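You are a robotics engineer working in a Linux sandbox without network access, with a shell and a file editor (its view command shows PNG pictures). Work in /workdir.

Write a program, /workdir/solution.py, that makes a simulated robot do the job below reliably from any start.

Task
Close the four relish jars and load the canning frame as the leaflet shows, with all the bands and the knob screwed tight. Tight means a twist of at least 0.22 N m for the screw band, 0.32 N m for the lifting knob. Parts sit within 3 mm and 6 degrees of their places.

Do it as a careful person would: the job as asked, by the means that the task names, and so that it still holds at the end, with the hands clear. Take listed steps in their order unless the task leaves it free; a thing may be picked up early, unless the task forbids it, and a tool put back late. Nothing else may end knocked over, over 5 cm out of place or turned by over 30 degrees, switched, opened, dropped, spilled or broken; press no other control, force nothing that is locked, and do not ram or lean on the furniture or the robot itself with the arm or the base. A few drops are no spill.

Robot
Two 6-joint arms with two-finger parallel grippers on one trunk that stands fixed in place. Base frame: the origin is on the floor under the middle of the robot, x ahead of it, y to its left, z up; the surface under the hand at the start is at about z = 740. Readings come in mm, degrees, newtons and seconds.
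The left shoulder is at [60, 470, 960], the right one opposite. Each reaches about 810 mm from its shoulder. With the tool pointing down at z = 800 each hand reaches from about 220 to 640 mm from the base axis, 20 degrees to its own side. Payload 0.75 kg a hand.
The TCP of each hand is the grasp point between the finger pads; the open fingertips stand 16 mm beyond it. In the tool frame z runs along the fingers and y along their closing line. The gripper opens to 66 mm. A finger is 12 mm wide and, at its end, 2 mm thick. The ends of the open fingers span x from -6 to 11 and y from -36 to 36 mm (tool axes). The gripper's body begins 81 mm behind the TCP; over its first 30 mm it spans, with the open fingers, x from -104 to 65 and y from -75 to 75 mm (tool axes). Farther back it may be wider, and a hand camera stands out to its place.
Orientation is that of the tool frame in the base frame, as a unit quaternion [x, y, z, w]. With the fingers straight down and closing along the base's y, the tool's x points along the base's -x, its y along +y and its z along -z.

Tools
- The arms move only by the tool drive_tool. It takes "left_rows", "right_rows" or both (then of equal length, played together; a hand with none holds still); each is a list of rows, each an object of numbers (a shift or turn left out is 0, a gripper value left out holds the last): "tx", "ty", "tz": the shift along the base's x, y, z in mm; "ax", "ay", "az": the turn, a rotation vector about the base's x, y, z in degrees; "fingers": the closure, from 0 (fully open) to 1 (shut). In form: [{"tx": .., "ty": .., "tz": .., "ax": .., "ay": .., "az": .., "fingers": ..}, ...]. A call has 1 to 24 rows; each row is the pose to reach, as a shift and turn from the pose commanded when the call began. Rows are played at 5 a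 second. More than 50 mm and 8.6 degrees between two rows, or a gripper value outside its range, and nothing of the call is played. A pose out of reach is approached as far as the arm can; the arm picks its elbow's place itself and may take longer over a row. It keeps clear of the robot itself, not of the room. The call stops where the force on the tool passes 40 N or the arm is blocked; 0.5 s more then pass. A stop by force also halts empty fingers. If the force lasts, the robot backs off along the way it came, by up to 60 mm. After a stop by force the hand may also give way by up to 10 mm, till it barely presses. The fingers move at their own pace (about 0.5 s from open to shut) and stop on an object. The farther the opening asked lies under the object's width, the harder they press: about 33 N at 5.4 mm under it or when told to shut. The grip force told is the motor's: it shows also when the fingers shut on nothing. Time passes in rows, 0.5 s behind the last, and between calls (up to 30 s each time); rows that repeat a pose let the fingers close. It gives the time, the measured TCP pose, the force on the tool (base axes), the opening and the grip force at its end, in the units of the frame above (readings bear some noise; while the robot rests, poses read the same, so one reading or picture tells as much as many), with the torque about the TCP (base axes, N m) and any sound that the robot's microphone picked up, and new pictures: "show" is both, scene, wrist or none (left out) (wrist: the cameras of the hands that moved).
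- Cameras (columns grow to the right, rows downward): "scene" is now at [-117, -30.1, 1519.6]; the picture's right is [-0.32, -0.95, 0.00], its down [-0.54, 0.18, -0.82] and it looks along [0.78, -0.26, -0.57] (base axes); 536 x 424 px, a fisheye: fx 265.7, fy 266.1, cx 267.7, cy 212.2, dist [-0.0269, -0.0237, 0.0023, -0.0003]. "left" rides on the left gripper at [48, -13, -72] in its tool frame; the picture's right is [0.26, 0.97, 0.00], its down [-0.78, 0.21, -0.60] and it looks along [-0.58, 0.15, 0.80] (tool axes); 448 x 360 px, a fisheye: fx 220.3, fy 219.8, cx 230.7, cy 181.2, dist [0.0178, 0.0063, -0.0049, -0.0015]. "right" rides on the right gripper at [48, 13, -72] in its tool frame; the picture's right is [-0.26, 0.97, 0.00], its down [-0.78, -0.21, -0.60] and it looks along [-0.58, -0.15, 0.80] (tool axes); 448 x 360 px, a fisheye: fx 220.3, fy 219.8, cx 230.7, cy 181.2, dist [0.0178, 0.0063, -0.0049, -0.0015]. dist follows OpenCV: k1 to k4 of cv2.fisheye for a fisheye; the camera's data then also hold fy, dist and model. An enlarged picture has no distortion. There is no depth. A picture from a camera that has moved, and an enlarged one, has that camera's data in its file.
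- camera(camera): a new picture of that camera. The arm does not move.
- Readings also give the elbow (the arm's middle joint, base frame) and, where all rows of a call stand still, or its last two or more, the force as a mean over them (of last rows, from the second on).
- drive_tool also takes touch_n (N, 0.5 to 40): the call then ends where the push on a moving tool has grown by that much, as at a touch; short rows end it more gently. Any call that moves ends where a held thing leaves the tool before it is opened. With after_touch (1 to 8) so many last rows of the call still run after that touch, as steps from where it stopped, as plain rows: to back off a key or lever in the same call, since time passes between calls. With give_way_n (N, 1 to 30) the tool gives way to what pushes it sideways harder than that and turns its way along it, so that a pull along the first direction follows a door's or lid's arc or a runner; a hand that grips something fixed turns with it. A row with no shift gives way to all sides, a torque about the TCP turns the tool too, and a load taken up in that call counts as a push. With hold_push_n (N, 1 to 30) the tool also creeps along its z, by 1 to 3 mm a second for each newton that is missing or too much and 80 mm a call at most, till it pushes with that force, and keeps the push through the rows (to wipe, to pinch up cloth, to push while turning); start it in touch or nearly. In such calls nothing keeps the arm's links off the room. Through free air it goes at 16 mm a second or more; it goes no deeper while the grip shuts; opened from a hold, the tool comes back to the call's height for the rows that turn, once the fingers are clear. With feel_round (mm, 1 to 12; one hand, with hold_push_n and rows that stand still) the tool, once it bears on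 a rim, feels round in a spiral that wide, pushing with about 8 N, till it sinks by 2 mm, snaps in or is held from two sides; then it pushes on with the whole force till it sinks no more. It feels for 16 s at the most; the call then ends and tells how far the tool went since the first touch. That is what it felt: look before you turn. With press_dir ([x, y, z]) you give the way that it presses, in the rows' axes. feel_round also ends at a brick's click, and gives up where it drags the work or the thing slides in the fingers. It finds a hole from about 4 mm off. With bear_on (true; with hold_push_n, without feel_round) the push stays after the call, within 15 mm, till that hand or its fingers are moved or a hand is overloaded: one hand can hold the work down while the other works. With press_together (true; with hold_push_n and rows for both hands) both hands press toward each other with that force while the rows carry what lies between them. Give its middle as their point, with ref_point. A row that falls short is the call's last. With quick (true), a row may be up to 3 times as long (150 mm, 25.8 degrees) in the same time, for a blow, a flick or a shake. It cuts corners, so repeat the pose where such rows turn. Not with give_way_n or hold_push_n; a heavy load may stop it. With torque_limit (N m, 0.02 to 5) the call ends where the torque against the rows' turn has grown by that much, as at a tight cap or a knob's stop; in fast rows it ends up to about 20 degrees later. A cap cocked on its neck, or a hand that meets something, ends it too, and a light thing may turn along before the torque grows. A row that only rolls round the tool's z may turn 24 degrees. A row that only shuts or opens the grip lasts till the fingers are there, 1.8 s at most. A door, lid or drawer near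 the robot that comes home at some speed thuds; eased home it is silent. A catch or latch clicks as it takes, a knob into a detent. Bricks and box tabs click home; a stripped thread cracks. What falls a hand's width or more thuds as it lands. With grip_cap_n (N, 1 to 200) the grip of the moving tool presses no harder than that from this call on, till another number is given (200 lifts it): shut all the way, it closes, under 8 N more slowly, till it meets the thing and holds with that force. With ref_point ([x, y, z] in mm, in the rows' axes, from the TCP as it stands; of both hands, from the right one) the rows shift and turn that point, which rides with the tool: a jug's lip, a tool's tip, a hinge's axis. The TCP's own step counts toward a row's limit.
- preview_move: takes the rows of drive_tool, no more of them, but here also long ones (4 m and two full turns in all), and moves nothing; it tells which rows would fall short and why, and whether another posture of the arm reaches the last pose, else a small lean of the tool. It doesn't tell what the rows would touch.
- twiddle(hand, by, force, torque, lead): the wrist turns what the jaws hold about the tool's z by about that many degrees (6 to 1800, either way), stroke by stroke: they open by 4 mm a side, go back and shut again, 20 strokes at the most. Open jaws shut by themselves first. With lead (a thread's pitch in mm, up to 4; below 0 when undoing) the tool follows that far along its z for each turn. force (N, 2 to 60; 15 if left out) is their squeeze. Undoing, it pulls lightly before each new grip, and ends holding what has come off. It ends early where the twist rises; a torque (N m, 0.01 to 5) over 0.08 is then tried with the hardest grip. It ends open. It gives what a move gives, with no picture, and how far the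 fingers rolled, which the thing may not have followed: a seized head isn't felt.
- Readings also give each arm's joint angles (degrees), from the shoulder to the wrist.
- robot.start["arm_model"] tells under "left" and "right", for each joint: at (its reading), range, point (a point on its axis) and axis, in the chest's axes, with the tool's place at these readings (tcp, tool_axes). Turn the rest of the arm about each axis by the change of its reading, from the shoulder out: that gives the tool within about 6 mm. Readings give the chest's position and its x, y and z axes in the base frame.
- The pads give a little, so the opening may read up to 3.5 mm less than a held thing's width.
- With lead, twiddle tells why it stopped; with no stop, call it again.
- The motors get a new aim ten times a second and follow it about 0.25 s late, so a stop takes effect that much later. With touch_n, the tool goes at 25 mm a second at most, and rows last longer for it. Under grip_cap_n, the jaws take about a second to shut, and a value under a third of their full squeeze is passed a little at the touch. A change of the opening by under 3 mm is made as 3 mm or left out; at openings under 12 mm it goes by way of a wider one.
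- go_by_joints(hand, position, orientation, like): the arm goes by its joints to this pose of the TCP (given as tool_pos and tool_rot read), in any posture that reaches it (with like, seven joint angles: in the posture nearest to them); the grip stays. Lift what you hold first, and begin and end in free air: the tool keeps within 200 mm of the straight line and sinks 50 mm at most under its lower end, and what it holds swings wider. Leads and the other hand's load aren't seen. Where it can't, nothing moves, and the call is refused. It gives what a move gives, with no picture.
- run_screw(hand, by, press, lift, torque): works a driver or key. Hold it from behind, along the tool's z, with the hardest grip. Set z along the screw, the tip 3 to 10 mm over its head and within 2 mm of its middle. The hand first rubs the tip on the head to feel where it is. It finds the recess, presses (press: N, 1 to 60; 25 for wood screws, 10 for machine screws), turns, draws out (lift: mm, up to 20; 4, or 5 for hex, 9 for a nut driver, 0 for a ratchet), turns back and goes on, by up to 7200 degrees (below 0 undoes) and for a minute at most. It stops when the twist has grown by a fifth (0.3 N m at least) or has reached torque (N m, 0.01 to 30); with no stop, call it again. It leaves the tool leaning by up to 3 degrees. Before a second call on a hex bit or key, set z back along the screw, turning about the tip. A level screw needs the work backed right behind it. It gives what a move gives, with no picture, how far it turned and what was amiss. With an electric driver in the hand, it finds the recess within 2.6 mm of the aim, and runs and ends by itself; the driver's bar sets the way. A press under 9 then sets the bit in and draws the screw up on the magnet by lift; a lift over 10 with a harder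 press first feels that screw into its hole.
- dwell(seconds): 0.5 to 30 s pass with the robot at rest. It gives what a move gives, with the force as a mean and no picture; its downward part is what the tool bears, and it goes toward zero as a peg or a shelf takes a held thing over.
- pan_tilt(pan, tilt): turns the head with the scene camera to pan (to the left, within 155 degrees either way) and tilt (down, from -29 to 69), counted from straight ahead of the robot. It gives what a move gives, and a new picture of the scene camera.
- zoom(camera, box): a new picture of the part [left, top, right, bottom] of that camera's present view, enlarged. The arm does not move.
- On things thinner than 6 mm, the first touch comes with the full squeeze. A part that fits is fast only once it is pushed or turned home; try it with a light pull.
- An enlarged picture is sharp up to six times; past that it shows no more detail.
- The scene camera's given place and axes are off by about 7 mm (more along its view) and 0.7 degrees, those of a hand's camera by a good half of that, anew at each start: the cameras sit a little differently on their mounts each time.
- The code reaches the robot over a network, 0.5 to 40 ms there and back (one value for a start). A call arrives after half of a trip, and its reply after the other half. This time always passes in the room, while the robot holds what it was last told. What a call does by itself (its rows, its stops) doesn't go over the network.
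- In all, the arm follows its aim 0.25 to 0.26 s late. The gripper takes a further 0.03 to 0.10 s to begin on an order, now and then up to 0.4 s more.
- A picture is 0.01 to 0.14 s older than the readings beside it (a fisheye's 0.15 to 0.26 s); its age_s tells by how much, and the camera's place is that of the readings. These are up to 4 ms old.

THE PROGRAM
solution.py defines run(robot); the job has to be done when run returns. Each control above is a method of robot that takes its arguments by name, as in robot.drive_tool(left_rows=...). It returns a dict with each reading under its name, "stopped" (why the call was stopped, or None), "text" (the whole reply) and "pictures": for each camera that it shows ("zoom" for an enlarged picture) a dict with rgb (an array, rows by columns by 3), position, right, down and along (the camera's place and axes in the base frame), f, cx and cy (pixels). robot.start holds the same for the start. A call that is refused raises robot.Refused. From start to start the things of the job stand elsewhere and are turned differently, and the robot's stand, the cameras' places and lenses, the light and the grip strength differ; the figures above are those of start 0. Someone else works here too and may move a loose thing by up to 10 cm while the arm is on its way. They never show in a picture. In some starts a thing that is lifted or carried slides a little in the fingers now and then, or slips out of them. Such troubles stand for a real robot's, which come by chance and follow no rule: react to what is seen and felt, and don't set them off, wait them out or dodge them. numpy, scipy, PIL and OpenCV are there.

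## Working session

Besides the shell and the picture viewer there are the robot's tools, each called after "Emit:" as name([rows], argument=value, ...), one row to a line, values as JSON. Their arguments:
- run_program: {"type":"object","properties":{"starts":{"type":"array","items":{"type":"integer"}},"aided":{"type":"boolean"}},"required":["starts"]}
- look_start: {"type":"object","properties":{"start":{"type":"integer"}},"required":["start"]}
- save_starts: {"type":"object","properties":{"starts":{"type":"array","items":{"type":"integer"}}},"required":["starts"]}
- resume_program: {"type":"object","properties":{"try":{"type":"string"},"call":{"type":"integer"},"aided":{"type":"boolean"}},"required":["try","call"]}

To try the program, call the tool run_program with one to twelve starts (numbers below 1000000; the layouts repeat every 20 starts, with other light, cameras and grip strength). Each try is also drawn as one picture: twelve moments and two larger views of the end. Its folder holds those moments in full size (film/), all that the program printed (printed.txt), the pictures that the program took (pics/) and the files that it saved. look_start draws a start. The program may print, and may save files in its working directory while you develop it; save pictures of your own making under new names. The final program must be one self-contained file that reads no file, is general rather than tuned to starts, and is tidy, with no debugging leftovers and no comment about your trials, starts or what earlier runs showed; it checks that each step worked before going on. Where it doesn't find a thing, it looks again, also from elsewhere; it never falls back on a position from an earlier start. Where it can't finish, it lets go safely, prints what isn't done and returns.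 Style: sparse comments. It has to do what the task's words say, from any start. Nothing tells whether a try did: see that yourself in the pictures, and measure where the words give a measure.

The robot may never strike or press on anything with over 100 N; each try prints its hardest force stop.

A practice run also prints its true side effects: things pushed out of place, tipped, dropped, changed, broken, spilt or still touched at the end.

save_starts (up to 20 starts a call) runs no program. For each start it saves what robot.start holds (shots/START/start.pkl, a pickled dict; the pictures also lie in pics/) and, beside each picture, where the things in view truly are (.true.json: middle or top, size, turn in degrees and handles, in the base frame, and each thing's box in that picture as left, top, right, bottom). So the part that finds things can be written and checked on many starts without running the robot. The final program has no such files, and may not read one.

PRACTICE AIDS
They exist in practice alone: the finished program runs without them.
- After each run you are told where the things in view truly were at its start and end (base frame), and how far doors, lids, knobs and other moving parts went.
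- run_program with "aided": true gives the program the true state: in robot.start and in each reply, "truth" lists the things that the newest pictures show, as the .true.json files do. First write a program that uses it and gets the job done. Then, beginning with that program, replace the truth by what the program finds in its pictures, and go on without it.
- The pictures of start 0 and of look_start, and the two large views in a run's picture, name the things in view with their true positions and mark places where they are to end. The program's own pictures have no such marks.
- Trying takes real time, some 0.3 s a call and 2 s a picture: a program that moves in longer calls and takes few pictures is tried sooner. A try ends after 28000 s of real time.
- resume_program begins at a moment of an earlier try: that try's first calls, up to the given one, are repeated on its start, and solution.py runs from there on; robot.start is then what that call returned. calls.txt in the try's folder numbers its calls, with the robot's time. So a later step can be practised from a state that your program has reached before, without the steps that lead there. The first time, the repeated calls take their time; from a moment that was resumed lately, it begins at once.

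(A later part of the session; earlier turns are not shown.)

```bash
cd /workdir; cat src/e_bench.py; cat dev/inject.py dev/devlib.py
```

```text
# ---------------------------------------------------------------- the cameras' picture of the table

class Head:
    """The scene camera."""

    def __init__(self, robot):
        self.robot, self.grey, self.lens = robot, None, None
        self.errors, self.expected, self.spread = np.zeros(6), np.zeros(6), np.array([7, 7, 7, .7, .7, .7])

    def face_table(self, tilt):
        self.lens = View(self.robot.pan_tilt(pan=0, tilt=tilt)["pictures"]["scene"])
        self.grey = table_grey(self.lens)

    def camera(self, q, mount, errors):
        return nudged(mount, errors)

    def picture(self, point, radius):
        reply = self.robot.zoom(camera="scene", box=self.lens.box(point, radius))
        view = View(reply["pictures"]["zoom"], self.grey)
        view.owner, view.q, view.mount = self, None, view.pose
        view.pose = self.camera(None, view.mount, self.errors)
        return view

    def tiles(self):
        return [self.picture(np.array([520, y, TABLE]), 235) for y in (435, 145, -145, -435)]


def table_grey(view):
    spots = square_grid(400, 10) * (.3, 1, 0) + (540, 0, TABLE)
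    uv = view.pixels(spots)[None]
    colours = view.sample(uv)[0][view.shows(uv)[0]]
    tint = np.ptp(colours, axis=1) / colours.max(1)
    return np.median(colours[tint <= np.median(tint)], 0)


def tune(views, covariance):
    """Sets the errors of the cameras' owners so that they explain where the views were taken from."""
    owners = list({v.owner: None for v in views})
    cuts = np.cumsum([len(o.errors) for o in owners])[:-1]
    wobble = np.concatenate([(.5, .5, .5, .15, .15, .15) if v.q is not None else (.1, .1, .1, .03, .03, .03)
                             for v in views])
    whiten = inv(np.linalg.cholesky(covariance + np.diag(wobble ** 2)))
    expected, spread = (np.concatenate(x) for x in zip(*[(o.expected, o.spread) for o in owners]))

    def misses(x):
        errors = dict(zip(owners, np.split(x, cuts)))
        off = np.concatenate([offset(v.pose, v.owner.camera(v.q, v.mount, errors[v.owner])) for v in views])
        return np.r_[whiten @ off, (x - expected) / spread]

    best = least_squares(misses, np.concatenate([o.errors for o in owners]), loss="soft_l1", f_scale=2,
                         diff_step=None, max_nfev=12)
    for owner, errors in zip(owners, np.split(best.x, cuts)):
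        owner.errors = errors


def align(view, parts, pivot, turns, half):
    """Lays a view whose pose is only roughly known on the parts; gives the share of edges that agree."""
    start = view.pose
    near = [p for p in parts if view.faces(p) and norm(p.at - view.eye) < 430]
    outlines = [o for o in (Outline(view, p, parts) for p in near) if len(o) > 8]
    if len(outlines) < 2:
        return 0.0
    shifts, best = square_grid(half, 2.5), (-1, start)
    for turn in turns:
        view.pose = nudged(frame(pivot), np.array([0, 0, 0, 0, 0, turn])) @ frame(-pivot) @ start
        scores = sum(o.scores(shifts, 2.5) * len(o) ** .5 for o in outlines)
        if scores.max() > best[0]:
            best = scores.max(), frame(-shifts[scores.argmax()]) @ view.pose
    view.pose = best[1]
    copies = [Part(p.kind, p.pose) for p in near]
    loose = {p: (p.pose, (1.2, 1.2, .3 + 1.5 * (p.kind == "ring"), .1, .1, 1)) for p in copies}
    outlines, _ = fit([view], {**loose, view: (start, (12, 12, 8, 5, 5, 5))}, spans=(9, 8, 6, 4, 3, 3, 2, 2))
    return float(np.mean([o.support() for o in outlines])) if outlines else 0.0


class Bench:
    """What stands where, as far as the cameras have shown."""
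    COUNTS = {"base": 1, "jar": 4, "band": 4, "knob": 1, "ring": 4, "plate": 1, "lid": 4, "cross": 1}
    VIEWPOINTS = [(480, 28, 0), (420, 42, -70), (570, 16, -30), (560, 38, 40), (400, 14, 90), (500, 30, 150)]

    def __init__(self, robot):
        self.robot = robot
        self.left, self.right = self.arms = Arm(robot, "left"), Arm(robot, "right")
        self.head, self.parts, self.lost = Head(robot), [], []

    def of(self, kind):
        return [p for p in self.parts if p.kind == kind]

    def one(self, kind):
        if not self.of(kind):
            raise Trouble(f"no {kind} is to be seen")
        return self.of(kind)[0]

    def loose(self, kind):
        return [p for p in self.of(kind) if not p.on]

    def stack(self, root):
        return [root] + [q for p in self.parts if p.on is root for q in self.stack(p)]

    def shift(self, root, motion):
        for part in self.stack(root):
            part.pose = motion @ part.pose

    def lose(self, part):
        self.parts.remove(part)
        self.lost.append(part)

    def restore(self, poses):
        for part, pose in zip(self.parts, poses):
            part.pose = pose

    @property
    def top(self):
        return self.one("rails").at[:2] + TOP

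    def ready(self, arm):
        return frame((420, 380 * arm.sign, 1020), pointing(-14 * arm.sign))

    def park(self, arm):
        if not arm.parked:
            arm.jump(frame((200, 700 * arm.sign, 1050), pointing(58 * arm.sign)))
            arm.parked = True

    def use(self, arm):
        self.park(self.right if arm is self.left else self.left)
        if arm.parked:
            arm.jump(self.ready(arm))
            arm.parked = False

    def measure(self, views, root, aside, held=None, freed=None):
        """Fits a part with all that it bears, and tells how well the edges agree.

        freed is one of these parts and the spread of its pose, if that is the one to be judged."""
        stack = self.stack(root)
        before = [p.pose for p in stack]
        loose = {p: (p.pose, (.8, .8, .02, .02, .02, .1) if p.kind == "jar" else (.4, .4, .02, .02, .02, .5))
                 for p in stack}
        loose[root] = resting(root, aside, .1 if views[0].owner is self.head else 1.2)
        if freed:
            loose[freed[0]] = freed[0].pose, freed[1]
        if held:
            loose[held] = held.pose, (1.5, 1.5, 1.5, 1, 1, 1)
        outlines, _ = fit(views, loose, self.parts, spans=(10, 8, 6, 4, 3, 3, 2, 2))
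        share = agreement(outlines, self.stack(freed[0]) if freed else stack)
        note("measure", freed[0] if freed else root, loose, outlines, views, share)
        if share <= .4:
            for part, pose in zip(stack, before):
                part.pose = pose
        elif not root.aslant:
            self.shift(root, upright(root.pose, root.level) @ inv(root.pose))
        return share

    def vacant(self, part):
        """Whether a part could stand where it is thought to."""
        points = apply(part.pose, np.vstack([part.bulk.points, part.bulk.points * (1, 1, .3)]))
        return all(clearance(points, [p], 0) > (-12 if p.kind == "rails" else -6)
                   and (p.kind == "rails" or norm(p.at - part.at) > 14) for p in self.parts)

    def find(self, views, kind, count, area):
        """Adds those of the likeliest places to the parts that bear a closer look."""
        tried = []
        for pose in likely_places(views, kind, area):
            part = Part(kind, pose)
            if all(norm(part.at - other) > 14 for other in tried) and self.vacant(part):
                tried.append(part.at)
                if self.measure(views, part, 10) > .55 and self.vacant(part):
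                    self.parts.append(part)
                    count, tried = count - 1, tried[:-1]
                if count == 0 or len(tried) > 6:
                    return

    def find_frame(self, views):
        base = self.one("base")
        for pose in [base.pose] + list(islice(likely_places(views, "base", self.top), 6)):
            turn = wrap(yaw_of(pose) - yaw_of(base.pose), 90)
            motion = standing(*pose[:3, 3], yaw_of(base.pose) + turn) @ inv(base.pose)
            self.shift(base, motion)
            if self.measure(views, base, 10) > .5:
                return
            self.shift(base, inv(motion))

    def find_rails(self, views):
        self.find(views, "rails", 1, np.array([(250, -150), (560, 350)]))
        rails = self.one("rails")
        shifts = np.outer(np.arange(-80, 81), rails.pose[:3, 1])
        scores = Outline(self.head.picture(rails.at, 260), rails).scores(shifts, 1.5)
        rails.pose = frame(shifts[scores.argmax()]) @ rails.pose
        self.measure(views, rails, 6)

    def find_leaflet(self, views):
        rails = self.one("rails")
        leaflet = Part("leaflet", rails.pose @ frame((298, -90, 0)))
        leaflet.pose = frame(seek(views, [leaflet], self.parts, 90)) @ leaflet.pose
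        if self.measure(views, leaflet, 10) > .5:
            middle = apply(inv(rails.pose), leaflet.at)[1]
            rails.bulk = furniture(middle - 219, middle + 219)

    def take_stock(self, views, kinds=COUNTS):
        """Confirms the parts that are still where they were, and searches for the others."""
        if not self.of("rails"):
            self.find_rails(views)
        self.find_leaflet(views)
        for part in [p for p in self.parts if p.kind != "rails" and not p.on]:
            if any(v.faces(part) for v in views) and self.measure(views, part, 6) < .5:
                if len(self.stack(part)) > 1:
                    self.find_frame(views)
                else:
                    self.lose(part)
        for kind in kinds:
            if len(self.of(kind)) < self.COUNTS[kind]:
                self.find(views, kind, self.COUNTS[kind] - len(self.of(kind)), self.top)
        note("stock", [len(self.of(kind)) for kind in self.COUNTS])

    def survey(self, kinds=COUNTS):
        for arm in self.arms:
            self.park(arm)
        tiles = self.head.tiles()
        self.take_stock(tiles, kinds)
        return tiles

    def passable(self, arm, path, points, margin=3):
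        """Whether the arm can follow a path, and keeps so far from the leaflet and the wall."""
        return arm.passes(path) and all(clearance(apply(T, points), self.of("rails")) > margin for T in path)

    def sweep(self, arm):
        """Leads the open hand over its half of the table, and halts at each viewpoint."""
        self.use(arm)
        for farthest, turn, roll in self.VIEWPOINTS:
            for reach in range(farthest, 330, -25):
                facing = -turn * arm.sign
                place = arm.shoulder * (1, 1, 0) + reach * heading(facing) + (950 if reach < 540 else 925) * UP
                T = frame(place, pointing(facing, max(0, reach - 540) / 3, roll * arm.sign))
                there, back = arm.path(arm.pose, T, 40), arm.path(T, self.ready(arm), 40)
                if self.passable(arm, there + back, hand_points(66), 35):
                    arm.follow(there, fingers=0)
                    yield arm.picture()
                    break
        arm.move(self.ready(arm), 40)

    def search_by_hand(self, kind):
        for arm in self.arms:
            if missing := self.COUNTS[kind] - len(self.of(kind)):
                self.find([arm.hide_fingers(view, 66) for view in self.sweep(arm)], kind, missing, self.top)

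    def look_round(self, arm):
        pictures, fingers, matched = [], [], []
        arm.grey, arm.errors = None, arm.expected.copy()
        for view in self.sweep(arm):
            pictures.append(view)
            if len(pictures) % 2 == 0:
                fingers.append(arm.picture(apply(arm.pose, (3, 0, 12)), 46))
        arm.find_fingers(fingers)
        for view in pictures:
            view.pose = arm.camera(view.q, view.mount, arm.errors)
            arm.hide_fingers(view, 66)
        arm.grey = np.median([table_grey(view) for view in pictures], 0)
        for view in pictures:
            view.rgb /= np.float32(arm.grey)
            view.pose = arm.camera(view.q, view.mount, arm.errors)
            search = ((-1.5, 0, 1.5), 15) if matched else (np.arange(-8, 9, 2), 40)
            share = align(view, self.parts, arm.true_pose(view.q, arm.errors)[:3, 3], *search)
            note("align", arm.side, round(share, 2), offset(view.pose, arm.camera(view.q, view.mount, arm.errors)))
            if share > .6:
                matched.append(view)
                tune(matched, np.diag(np.tile(np.square((2, 2, 1.5, .5, .5, .5)), len(matched))))
        if len(matched) < 3:
            raise Trouble(f"the {arm.side} hand's camera could not be matched with the table")
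        return matched

    def calibrate(self, views):
        """Learns from the parts on the table where the hands and cameras truly are."""
        loose = {v: (v.pose, (40, 40, 40, 10, 10, 10)) for v in views}
        loose.update({p: (p.pose, (30, 30, 3, 8, 8, .1)) if p.kind == "ring"
                      else (upright(p.pose, TABLE), (30, 30, .05, .05, .05, 20)) for p in self.parts})
        _, covariance = fit(views, loose, spans=(6, 4, 4, 3, 3, 2))
        n = 6 * len(views)
        tune(views, covariance[:n, :n])
        for view in views:
            loose[view] = view.owner.camera(view.q, view.mount, view.owner.errors), (.5, .5, .5, .15, .15, .15)
        fit(views, loose, spans=(3, 2))
        for arm in self.arms:
            arm.pose = arm.true_pose(arm.q, arm.errors)
        note("calibrated", np.max([np.abs(offset(view.pose, loose[view][0])) for view in views], 0))

    def look(self, arm, root, half=0, aside=3.0, point=None, radius=None):
        """Measures a part, and with it the held one, in an enlarged picture of the hand's camera."""
        point = apply(root.pose, (0, 0, .6 * root.shape.height)) if point is None else point
        view = arm.hide_fingers(arm.picture(point, radius or 1.5 * root.shape.radius + 10), arm.gap)
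        if arm.held:
            arm.held.pose = arm.pose @ arm.grip
        step = seek([view], self.stack(root), self.parts, half) if half else np.zeros(3)
        self.shift(root, frame(step))
        if self.measure([view], root, aside, arm.held) <= .4:
            self.shift(root, frame(-step))
            raise Trouble(f"the {root.kind} is not where it was")
        if arm.held:
            arm.grip = inv(arm.pose) @ arm.held.pose
        return view

    def check_grip(self, arm):
        """Measures how the part lies in the fingers; tells how far it has slid toward their tips."""
        part = arm.held
        part.pose = expected = arm.pose @ arm.grip
        middle = apply(part.pose, (0, 0, .6 * part.shape.height))
        view = arm.hide_fingers(arm.picture(middle, 1.5 * part.shape.radius + 14), arm.gap)
        tilt, outline = {"ring": 10, "knob": 1}.get(part.kind, 4), Outline(view, part, self.parts)
        starts = [expected]
        if len(outline) > 8:
            slides = lattice((-14, 0, -4), (14, 0, 22), 1.5) @ arm.pose[:3, :3].T
            starts.append(frame(slides[outline.scores(slides, 3).argmax()]) @ expected)
        best = .4, None
        for start, handicap in zip(starts, (0, .05)):
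            part.pose = start
            outlines, _ = fit([view], {part: (start, (2, 2, 2, tilt, tilt, 3))}, self.parts, (16, 12, 8, 6, 4, 3, 2, 2))
            note("grip", part, {part: (expected,)}, outlines, [view], agreement(outlines, [part]))
            if agreement(outlines, [part]) - handicap > best[0]:
                best = agreement(outlines, [part]), part.pose
        if best[1] is None:
            raise Trouble(f"the {part.kind} does not lie in the fingers as it should")
        part.pose = best[1]
        arm.grip = inv(arm.pose) @ part.pose
        return (part.at - expected[:3, 3]) @ arm.pose[:3, 2]
import random
_follow=Arm.follow
def follow(s,path,rest=1,**k):
    st=[f.name for f in traceback.extract_stack()]
    job=G['job']
    if s.held and st[-2] in('travel','draw_near') and 'recover' not in st and G.get('drop',{}).get(s.held.kind,0)>0 and len(path)>3:
        kind=s.held.kind; base=job.one('base'); P=np.array([(T@s.grip)[:3,3] for T in path])
        near=np.abs(apply(inv(base.pose),P)[:,:2]).max(1)<85+min(s.held.bulk.radius,83)
        if 'bring' in st and near[:-1].any():
            rng=G.setdefault('rng',random.Random(int(base.at[0]*100))); i=rng.choice(list(np.flatnonzero(near[:-1]))); G['drop'][kind]-=1
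            _follow(s,path[:i+1],0); at=(s.pose@s.grip)[:3,3]
            try: _follow(s,path[i+1:i+2],2,fingers=max(0,1-(s.gap+14)/66))
            except Trouble: pass
            s.gap=0.0; G['dropped']=(kind,at,s.held)
            log('INJECT',kind,apply(inv(base.pose),at),f'{near.sum()}/{len(path)}')
            raise Trouble('injected drop')
    return _follow(s,path,rest,**k)
Arm.follow=follow
def truth_near(kind,at):
    job=G['job']; B=job.one('base').pose
    return [(apply(inv(B),t['centre']).round().tolist(),t['tilt']) for t in G['spy'].truth or [] if KIND.get(t['name'])==kind and all(norm(t['centre'][:2]-p.at[:2])>16 for p in job.of(kind))]


import pickle, os, time, base64, traceback, copy
np.set_printoptions(precision=1,suppress=True,linewidth=200)
KIND={'canning frame base':'base','jar spacer plate':'plate','corn relish jar':'jar','sealing ring':'ring','jar lid':'lid','hold-down cross':'cross','screw band':'band','lifting knob':'knob'}
class Spy:
    def __init__(s,r): s.r=r; s.n=0; s.start=r.start; s.Refused=r.Refused; s.last=r.start; s.truth=r.start.get('truth'); s.clock=0
    def __getattr__(s,name):
        f=getattr(s.r,name)
        def g(**k):
            rep=f(**k); s.n+=1; s.last=rep; s.clock=rep.get('clock',s.clock)
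            if rep.get('truth'): s.truth=rep['truth']
            if rep.get('stopped') or rep.get('sound'): log('STOP',rep.get('stopped'),rep.get('sound'))
            return rep
        return g
G={'troubles':0,'max':3,'stop':None}
class Halt(Exception): pass
def log(*a):
    with open('log.txt','a') as f: print(f'[{G["spy"].n}]',*[round(x,2) if isinstance(x,float) else x for x in a],file=f)
def tr(kind,at):
    c=[t for t in G['spy'].truth or [] if KIND.get(t['name'])==kind]
    return min(c,key=lambda t:norm(t['centre'][:2]-at[:2])) if c else None
def err(p):
    t=tr(p.kind,p.middle)
    if not t or norm(t['centre'][:2]-p.middle[:2])>45+90*(p.kind=='base'): return ''
    return f"err {apply(p.pose,(0,0,p.shape.height/2))-t['centre']} tilt {tilt_of(p.pose):.0f}/{t['tilt']}"+(f" yaw {wrap(yaw_of(p.pose)-t['yaw']-45*(p.kind=='cross'),90):.1f}" if p.kind in SQUARE else '')
def draw(view,outlines,name):
    im=np.clip(view.rgb*110,0,255).astype(np.uint8)[...,::-1].copy()
    im[view.clear==0]=im[view.clear==0]//4*3+np.uint8([30,0,30])
    for o in outlines:
        if not len(o) or o.view is not view: continue
        P,uv,n,g=o.project(); _,_,off,cl=o.measure(4)
        for p,f,c in zip(uv,off,cl):
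            cv2.circle(im,(int(p[0]*16),int(p[1]*16)),14,(0,255,0) if abs(f)<1.5 and c>.3 else (255,0,255),-1,cv2.LINE_AA,4)
    cv2.putText(im,f'{G["spy"].n} {name}',(4,14),0,.5,(0,255,255),1)
    os.makedirs('dbg',exist_ok=True); cv2.imwrite(f'dbg/{G["spy"].n:04d}_{name}.jpg',im,[cv2.IMWRITE_JPEG_QUALITY,88])
def note(tag,*a):
    if tag in('measure','grip'):
        part,loose,O,views,share=a
        if len(views)>1 or views[0].q is None: return
        draw(views[0],O,f'{tag}_{part.kind}'); h=views[0].owner.held
        log(tag,part.kind,f'{share:.2f}',offset(part.pose,loose[part][0])[[0,1,2,5]],err(part),*(['| held',f'{agreement(O,[h]):.2f}',offset(h.pose,loose[h][0])[:3],err(h)] if h in loose and tag!='grip' else []),*([inv(views[0].owner.pose)[:3]@part.pose[:,3]] if tag=='grip' else []))
    elif tag=='hunt':
        kind,spot,share,part,views=a; log('HUNT',kind,spot,share,*([part.at,f'tilt {tilt_of(part.pose):.0f}',err(part)] if part else []))
        for k,v in enumerate(views): draw(v,[Outline(v,part,G['job'].parts)] if part else [],f'hunt{k}')
    elif tag=='checkpoint':
        checkpoint(G['job'],a[0])
        if a[0]==G['stop']: raise Halt()
    elif tag=='trouble':
        log('TROUBLE',a[0],[f'{f.name}' for f in traceback.extract_tb(a[0].__traceback__)][2:]); G['troubles']+=1; print(G['spy'].n,'trouble',a[0])
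        if G['troubles']>=G['max']: raise Halt()
    else: log(tag,*a)
def checkpoint(b,tag):
    def plain(o): return {k:v for k,v in o.__dict__.items() if k not in('lens','held','robot','shape','on','bulk')}
    ix=lambda p: b.parts.index(p) if p in b.parts else None
    d=dict(arms=[plain(a) for a in b.arms],held=[ix(a.held) for a in b.arms],head=plain(b.head),job={k:v for k,v in b.__dict__.items() if k not in('robot','left','right','arms','head','parts','lost') and not callable(v)},
           parts=[plain(p) for p in b.parts],leaflet=[p.bulk.boxes[-1][:,1] for p in b.of('rails')],on=[ix(p.on) for p in b.parts],n=b.robot.n,lens=[{**o.lens.__dict__,'rgb':None,'clear':None} for o in (b.left,b.right,b.head)])
    os.makedirs('ck',exist_ok=True); pickle.dump(d,open(f'ck/{tag}.pkl','wb')); log('CHECKPOINT',tag,f'clock {b.robot.clock} real {time.time()-G["t0"]:.0f}'); G['last']=tag
    if tag[:4] in('band','cros','knob','end'): log('JUDGE',judge())
def restore(robot,d):
    b=Job.__new__(Job); b.robot=robot; robot.n=d['n']; b.__dict__.update(d['job']); b.lost=[]
    def new(c,x): o=c.__new__(c); o.__dict__.update(x); return o
    b.left,b.right=b.arms=tuple(new(Arm,x) for x in d['arms']); b.head=new(Head,d['head']); b.parts=[new(Part,{**Part(x['kind'],None).__dict__,**x}) for x in d['parts']]
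    for e in d.get('leaflet',[]): b.one('rails').bulk=furniture(*e)
    for p,k in zip(b.parts,d['on']): p.on=None if k is None else b.parts[k]
    for o,l in zip((b.left,b.right,b.head),d['lens']): o.robot=robot; o.lens=new(View,l)
    for a,h in zip(b.arms,d['held']): a.held=None if h is None else b.parts[h]
    return b
_call=Arm.call
def traced(s,name,**k):
    rep=_call(s,name,**k); st=[f.name for f in traceback.extract_stack()[:-1]]; st=st[st.index('run')+1:] if 'run' in st else st
    G['pending']=(s,dict(n=s.robot.n,side=s.side,stack=st,clock=rep['clock'],q=s.q,raw=np.array(rep[s.side+'_joint angles'])[s.JOINTS],reading=s.reading,command=s.command,pose=s.pose,at=s.at,force=s.force,moment=s.moment,gap=s.gap,squeeze=s.squeeze,sense=s.sense,held=s.held and s.held.kind,sag=s.sag(s.pose),text=rep['text'].split('\n')[0][:0]+str(rep['stopped'] or rep['text'][-200:]).replace('\n',' ') if rep['stopped'] or 'out of reach' in rep['text'] else ''))
    return rep
_drive=Arm.drive
def drive(s,*a,**k):
    try: return _drive(s,*a,**k)
    finally:
        if G.get('pending'):
            d=G.pop('pending')[1]; d['qc']=s.q_command
            with open('trace.pkl','ab') as f: pickle.dump(d,f)
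            if d['text']: log('TEXT',d['text'])
Arm.call,Arm.drive=traced,drive
BLOB=None
def go(job): job.work(); job.survey()
def run(robot):
    robot=G['spy']=Spy(robot); G['t0']=time.time()
    job=G['job']=restore(robot,pickle.loads(base64.b64decode(BLOB))) if BLOB else Job(robot)
    try:
        if not BLOB:
            job.begin()
            for p in job.parts: log(p.kind,p.at,err(p))
            log('leaflet',job.one('rails').bulk.boxes[-1][:,1]); note('checkpoint','begun')
        go(job)
    except Halt: pass
    except Exception: log(traceback.format_exc()); print(traceback.format_exc()[-300:])
    print('last',G.get('last'),'real',round(time.time()-G['t0'])); checkpoint(job,'end')
def judge():
    T=G['spy'].truth or []; by=lambda k:[t for t in T if KIND.get(t['name'])==k]; c=lambda t:np.array(t['centre'],float); out=[]
    for ref in ('base','plate'):
        if by(ref):
            B=standing(*c(by(ref)[0]),by(ref)[0]['yaw']); rel=[apply(inv(B),c(j)) for j in by('jar')]
            out.append(f"jars/{ref} "+' '.join(f"{norm(np.abs(r[:2])-41):.1f}" for r in rel if norm(r[:2])<70))
    if by('base'):
        b=by('base')[0]
        for k in ('plate','cross','knob'):
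            for t in by(k):
                if norm((c(t)-c(b))[:2])<30: out.append(f"{k} {norm((c(t)-c(b))[:2]):.1f} z{c(t)[2]:.1f} t{t['tilt']} y{wrap(t['yaw']-b['yaw'],90):.0f}")
    for k in ('ring','lid','band'):
        s=[f"{norm((c(t)-c(j))[:2]):.1f}/z{c(t)[2]:.1f}/t{t['tilt']}"+(f"/a{wrap(t['yaw']-j['yaw']):.0f}" if k=='band' else '') for j in by('jar') for t in by(k) if norm((c(t)-c(j))[:2])<20]
        if s: out.append(k+' '+' '.join(s))
    return ' | '.join(out)
import zlib
_vinit=View.__init__
def vinit(s,picture,grey=None): _vinit(s,picture,grey); s.crc=zlib.crc32(np.ascontiguousarray(picture['rgb']).tobytes()); s.grey=grey
View.__init__=vinit
_fit=fit
def fit(views,loose,others=(),spans=(8,6,4,3,2,2)):
    if len(views)==1 and getattr(views[0],'q',None) is not None and all(isinstance(p,Part) and p.kind!='fingers' for p in loose):
        v=views[0]; P=list(loose)+[p for p in others if p not in loose]
        with open('fits.pkl','ab') as f: pickle.dump(dict(n=G['spy'].n,stack=[x.name for x in traceback.extract_stack()[-7:-1]],crc=v.crc,grey=v.grey,pose=v.pose,mask=zlib.compress(v.clear.tobytes()),spans=spans,
            parts=[(p.kind,p.pose,p.level,P.index(p.on) if p.on in P else None) for p in P],loose=list(loose.values()),held=P.index(v.owner.held) if v.owner.held in P else None,tool=v.owner.pose,gap=v.owner.gap,
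            truth=[{k:t[k] for k in('name','centre','yaw','tilt')} for t in G['spy'].truth or [] if t['name'] in KIND]),f)
    return _fit(views,loose,others,spans)
```

```bash
cd /workdir; cat src/d_arm.py
```

```text
# ---------------------------------------------------------------- the arms

class Trouble(Exception):
    """A step did not come out as it should."""


class Arm:
    """One arm: its true kinematics, and moves that allow for sag and friction in the joints."""
    JOINTS = [0, 1, 3, 4, 5, 6]
    FRICTION = np.array([.14, 1.15, .35, .15, .2, .2])
    STIFFNESS = np.array([40, 55, 55, 6, 12, 6])
    FINGERTIPS = frame((0, 0, 16))
    FINGER = np.array([(-2.8, -.7, 16.8), (9.3, -.7, 16.8), (9.3, 1.2, 16.8), (-2.8, 1.2, 16.8),
                       (-28, 2, -55), (29, 2, -45), (26, 24, -45), (-28, 26, -55)])

    def __init__(self, robot, side):
        self.robot, self.side = robot, side
        self.sign = 1 if side == "left" else -1
        model, chest = robot.start["arm_model"][side], np.array(robot.start["chest position"])
        self.q_model = np.array(model["at"])[self.JOINTS]
        self.pivots = np.array(model["point"])[self.JOINTS] + chest
        self.axes = unit(np.array(model["axis"])[self.JOINTS])
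        self.tool = frame(model["tcp"] + chest, Rotation.from_matrix(np.array(model["tool_axes"]).T).as_matrix())
        self.shoulder = chest + (60, 470 * self.sign, 0)
        self.errors = np.zeros(15)
        self.read(robot.start)
        self.command, self.sense = self.reading, np.zeros(6)
        self.lens = View(robot.start["pictures"][side])
        self.mount = inv(self.reading) @ self.lens.pose
        self.grey, self.held, self.grip, self.parked = None, None, None, False
        self.expected, self.spread = np.zeros(15), np.r_[[2.5] * 6, 3, 3, 2, 4, 4, 4, .45, .45, .45]

    def chain(self, q):
        """The tool's pose at these joint angles, and its change per degree of each."""
        T, axes, points = np.eye(4), [], []
        for turn, axis, point in zip(q - self.q_model, self.axes, self.pivots):
            turn = rot(axis * turn)
            axes.append(T[:3, :3] @ axis), points.append(apply(T, point))
            T = T @ frame(point - turn @ point, turn)
        T = T @ self.tool
        return T, np.c_[np.radians(np.cross(axes, T[:3, 3] - points)), axes].T

    def solve(self, T, q):
        for _ in range(40):
            now, slope = self.chain(q)
            miss = offset(T, now)
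            if np.abs(miss).max() < 2e-3:
                return q
            step = np.linalg.solve(slope.T @ slope + 1e-4 * np.eye(6), slope.T @ miss)
            q = q + step * min(1, 12 / np.abs(step).max())
        raise Trouble("a pose is out of reach")

    def read(self, reply):
        value = lambda name: reply[f"{self.side}_{name}"]
        self.reading = frame(value("tool_pos"), Rotation.from_quat(value("tool_rot")).as_matrix())
        self.q = self.solve(self.reading, np.array(value("joint angles"))[self.JOINTS])
        self.gap, self.squeeze = value("finger_gap"), value("finger_force")
        self.force, self.moment = np.array(value("wrist_force")), np.array(value("moment"))
        self.pose = self.true_pose(self.q, self.errors)

    def true_pose(self, q, errors):
        return frame(errors[6:9]) @ self.chain(q + errors[:6])[0]

    def camera(self, q, mount, errors):
        slip = nudged(self.FINGERTIPS, errors[9:]) @ inv(self.FINGERTIPS)
        return self.true_pose(q, errors) @ slip @ mount

    def picture(self, point=None, radius=0.0):
        """The hand camera's whole view, or an enlargement of what lies round a point."""
        if point is None:
            picture = self.robot.camera(camera=self.side)["pictures"][self.side]
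        else:
            self.lens.pose = self.camera(self.q, self.mount, self.errors)
            picture = self.robot.zoom(camera=self.side, box=self.lens.box(point, radius))["pictures"]["zoom"]
        view = View(picture, self.grey)
        view.owner, view.q, view.mount = self, self.q, inv(self.reading) @ view.pose
        view.pose = self.camera(view.q, view.mount, self.errors)
        return view

    def hide_fingers(self, view, gap):
        hand = self.true_pose(view.q, self.errors)
        for side in (1, -1):
            view.hide(apply(hand, (self.FINGER + (0, gap / 2, 0)) * (1, side, 1)))
        return view

    def find_fingers(self, views):
        """Learns how the camera sits on the hand from where the open fingers show."""
        for view in views:
            view.rgb = view.rgb.mean(2, keepdims=True).repeat(3, 2) / np.float32(np.percentile(view.rgb, 75))
            view.pose = inv(self.FINGERTIPS) @ view.mount
        fingers = Part("fingers", np.eye(4), finger_shape(66))
        for half, step, width in ((15, 1.5, 5), (3, .75, 2.5)):
            shifts = np.vstack([square_grid(half, step) + z * UP for z in np.arange(-half, half + .1, step)])
            scores = sum(Outline(view, fingers).scores(shifts, width) for view in views)
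            fingers.pose = frame(fingers.at + shifts[scores.argmax()])
        outlines, _ = fit(views, {fingers: (np.eye(4), (5, 5, 5, .05, .05, .05))}, spans=(5, 4, 3, 3, 2, 2))
        note("fingers", -fingers.at, [round(o.support(), 2) for o in outlines])
        if outlines and max(o.support() for o in outlines) > .45:
            self.errors[9:12] = self.expected[9:12] = -fingers.at
            self.spread[9:12] = .4, .4, .5

    def joints_for(self, T, near):
        return self.solve(frame(-self.errors[6:9]) @ T, near + self.errors[:6]) - self.errors[:6]

    @property
    def tip(self):
        """The point that fine moves steer: the underside of what is held, or else between the fingertips."""
        return apply(self.grip, (0, 0, 29 * (self.held.kind == "plate"))) if self.held else self.FINGERTIPS[:3, 3]

    @property
    def at(self):
        return apply(self.pose, self.tip)

    def points(self, opening=None):
        hand = hand_points(round(self.gap if opening is None else opening))
        return np.vstack([hand, apply(self.grip, BULKS[self.held.kind].points)]) if self.held else hand

    @property
    def q_command(self):
        return self.solve(self.command, self.q)

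    def sag(self, T):
        return np.array([0, .0028 * norm((T[:3, 3] - self.shoulder)[:2]), .4, 0, 0, 0])

    def call(self, name, **arguments):
        try:
            reply = getattr(self.robot, name)(**arguments)
        except self.robot.Refused as refusal:
            raise Trouble(str(refusal))
        self.read(reply)
        return reply

    def jump(self, T):
        """Goes by the joints through free air; this also tells the commanded pose exactly."""
        self.call("go_by_joints", hand=self.side, position=T[:3, 3].tolist(),
                  orientation=Rotation.from_matrix(T[:3, :3]).as_quat().tolist())
        self.command, self.sense = T, np.zeros(6)

    def drive(self, commands, fingers=None, **options):
        """Plays commanded poses, one a row."""
        poses = []
        for T in commands:
            last = poses[-1] if poses else self.command
            rolls_only = norm((inv(last) @ T - np.eye(4))[:3, 2:]) < 1e-4
            poses += line(last, T, 48, 23.5 if rolls_only else 8.4)
        for first in range(0, len(poses), 24):
            rows = [dict(zip(("tx", "ty", "tz", "ax", "ay", "az"), offset(T, self.command).tolist()))
                    for T in poses[first:first + 24]]
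            if fingers is not None:
                rows[0]["fingers"] = float(fingers)
            reply = self.call("drive_tool", **{f"{self.side}_rows": rows}, **options)
            if reply["stopped"] or "out of reach" in reply["text"]:
                self.command, self.sense = self.reading, np.zeros(6)
                raise Trouble(reply["stopped"] or "a pose is out of reach")
            self.command = poses[first:first + 24][-1]
        return reply

    def follow(self, path, rest=1, **options):
        """Leads the true tool along these poses, each joint being pulled just past its friction."""
        q, commands = self.q, []
        for T in path:
            q, before = self.joints_for(T, q), q
            self.sense = np.where(np.abs(q - before) > .02, np.sign(q - before), self.sense)
            commands.append(self.chain(q - self.sag(T) + self.FRICTION * self.sense)[0])
        return self.drive(commands + commands[-1:] * rest, **options)

    def angles(self, T):
        """The elbow-up posture for a pose: bearing, upper arm, elbow and the three wrist angles; and the stretch."""
        wrist = apply(T, (0, 0, -200)) - self.shoulder
        stretch, rise = norm(wrist), np.arctan2(norm(wrist[:2]), wrist[2])
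        upper, fore = (np.arccos(np.clip((stretch ** 2 + a * a - b * b) / (2 * stretch * a), -1, 1))
                       for a, b in ((305.8, 300), (300, 305.8)))
        M = pointing(bearing(wrist), 180 - np.degrees(rise + fore)).T @ T[:3, :3]
        swing = np.arctan2(M[1, 2], M[0, 2])
        spin = np.arctan2(M[2, 1], -M[2, 0])
        bent = np.degrees([rise - upper, upper + fore, swing, np.arccos(np.clip(M[2, 2], -1, 1)), spin])
        return np.r_[bearing(wrist), bent], stretch

    def strain(self, T, slack=0):
        """How awkward a pose is; infinite where the arm can't work, or with slack, can't pass."""
        (_, _, _, swing, pitch, spin), stretch = self.angles(T)
        pitch, spin = pitch - self.errors[4], spin + self.sign * self.errors[5]
        if not (230 < stretch < 584 + 11 * slack and abs(swing) < 75 + 35 * slack and 14 - 6 * slack < pitch < 115
                and abs(spin) < 164 + 8 * slack):
            return np.inf
        return (swing / 55) ** 2 + (spin / 150) ** 2 + max(0, 30 - pitch) ** 2 / 150 + max(0, stretch - 560) ** 2 / 400

    def drawn_in(self, T):
        """The pose, moved toward the shoulder as far as is needed to reach it."""
        wrist = apply(T, (0, 0, -200)) - self.shoulder
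        excess = norm(wrist[:2]) - np.sqrt(max(590 ** 2 - wrist[2] ** 2, 1))
        return frame(-max(0, excess) * unit(wrist * (1, 1, 0))) @ T

    def path(self, start, end, pace):
        """A straight line on which a level load stays level; it turns the way round that the wrist allows."""
        turn = frame(R=end[:3, :3] @ start[:3, :3].T)
        tilt = rotvec(rot((0, 0, -yaw_of(turn))) @ turn[:3, :3])
        shift, paths = end[:3, 3] - start[:3, 3], []
        for yaw in yaw_of(turn), yaw_of(turn) - np.copysign(360, yaw_of(turn)):
            n = int(max(1, np.ceil(norm(shift) / pace), np.ceil(np.hypot(yaw, norm(tilt)) / 7.5)))
            turned = lambda t: rot((0, 0, t * yaw)) @ rot(t * tilt) @ start[:3, :3]
            paths.append([self.drawn_in(frame(start[:3, 3] + t * shift, turned(t))) for t in np.arange(1, n + 1) / n])
            if n < 3 or self.passes(paths[-1]):
                return paths[-1]
        return paths[0]

    def passes(self, path):
        return all(self.strain(T, 1) < np.inf for T in path)

    def move(self, T, pace=25.0, **options):
        return self.follow(self.path(self.pose, T, pace), **options)

    def nudge(self, step, rows=1, **options):
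        """Turns the joints by this much; those that are not to turn are eased so that they do not creep."""
        sense = np.sign(step) * (np.abs(step) > .02)
        q = self.q_command + .8 * self.FRICTION * (sense - self.sense)
        self.sense = sense
        return self.drive([self.chain(q + step * k / rows)[0] for k in range(1, rows + 1)], **options)

    def steps_for(self, down, aside):
        """The joint turns for a small move: the whole arm for its height, waist and wrist for its place."""
        slope = self.chain(self.q)[1]
        step = np.linalg.solve(slope.T @ slope + 1e-3 * np.eye(6), slope.T @ [0, 0, -down, 0, 0, 0])
        step[[0, 4]] += np.linalg.solve(slope[:2, [0, 4]], aside[:2])
        return step

    def settle(self, point, within=.4, height=2.0, tries=8):
        """Corrects the place of a tool that is nearly there."""
        for _ in range(tries):
            miss = point - self.at
            if norm(miss[:2]) < within and abs(miss[2]) < height:
                break
            self.nudge(self.steps_for(-.7 * miss[2] * (abs(miss[2]) > height), .8 * miss))
        return norm((point - self.at)[:2])

    def lower(self, point, pace=3.0, press=4.0):
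        """Goes down to a point in short corrected steps; tells whether it got there or bears on something."""
        behind = 0.0
        while self.at[2] > point[2] + .4:
            before, miss = self.at[2], point - self.at
            down = min(max(pace, -miss[2] / 2.5), -miss[2])
            self.nudge(self.steps_for(down, .7 * miss), rows=1 + int(down / 5))
            sunk = before - self.at[2]
            behind = max(0.0, behind + down - 1.5 * sunk)
            if behind > press and self.force[2] > 4.5 or behind > 18:
                return False
        return True

    def load(self, force, gain=.8, roll=0.0, level=0.0):
        """Comes nearer to feeling this force, by giving each joint its share of what is lacking.

        With level, the hand also gives way to tipping moments, so that both fingertips bear alike."""
        lack = self.force - force
        lack *= gain * min(1, 14 / max(norm(lack), 1))
        tipping = (self.moment * 1e3 - np.cross(self.at - self.pose[:3, 3], self.force)) * (1, 1, 0)
        step = self.chain(self.q)[1].T @ np.r_[lack * (.6, .6, 1), level * np.radians(tipping)] / self.STIFFNESS
        self.drive([self.chain(self.q_command + step)[0] @ frame(R=rot((0, 0, roll)))])

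    @property
    def twist(self):
        """The torque against a clockwise turn."""
        return float(-self.moment @ self.reading[:3, 2])

    def bear(self, newtons, tries=8):
        """Presses straight down with this force."""
        for _ in range(tries):
            if abs(self.force[2] - newtons) < 2.5 and norm(self.force[:2]) < 5:
                break
            self.load(newtons * UP)

    def held_down(self):
        """Whether what the fingers hold withstands a light pull."""
        start = self.at[2]
        for _ in range(5):
            self.load(-10 * UP)
            note("pull", self.at[2] - start, self.force)
            if self.at[2] > start + 4.5:
                return False
        return True

    def wiggle(self, radius):
        self.drive([frame(radius * heading(a)) @ self.command for a in range(0, 720, 45)] + [self.command])

    def set_fingers(self, opening, rows=3, **options):
        self.nudge(np.zeros(6), rows, fingers=np.clip(1 - opening / 66, 0, 1), **options)

    def relax(self):
        """Takes all load off the joints where they stand."""
        self.jump(self.chain(self.q - self.sag(self.pose))[0])
```

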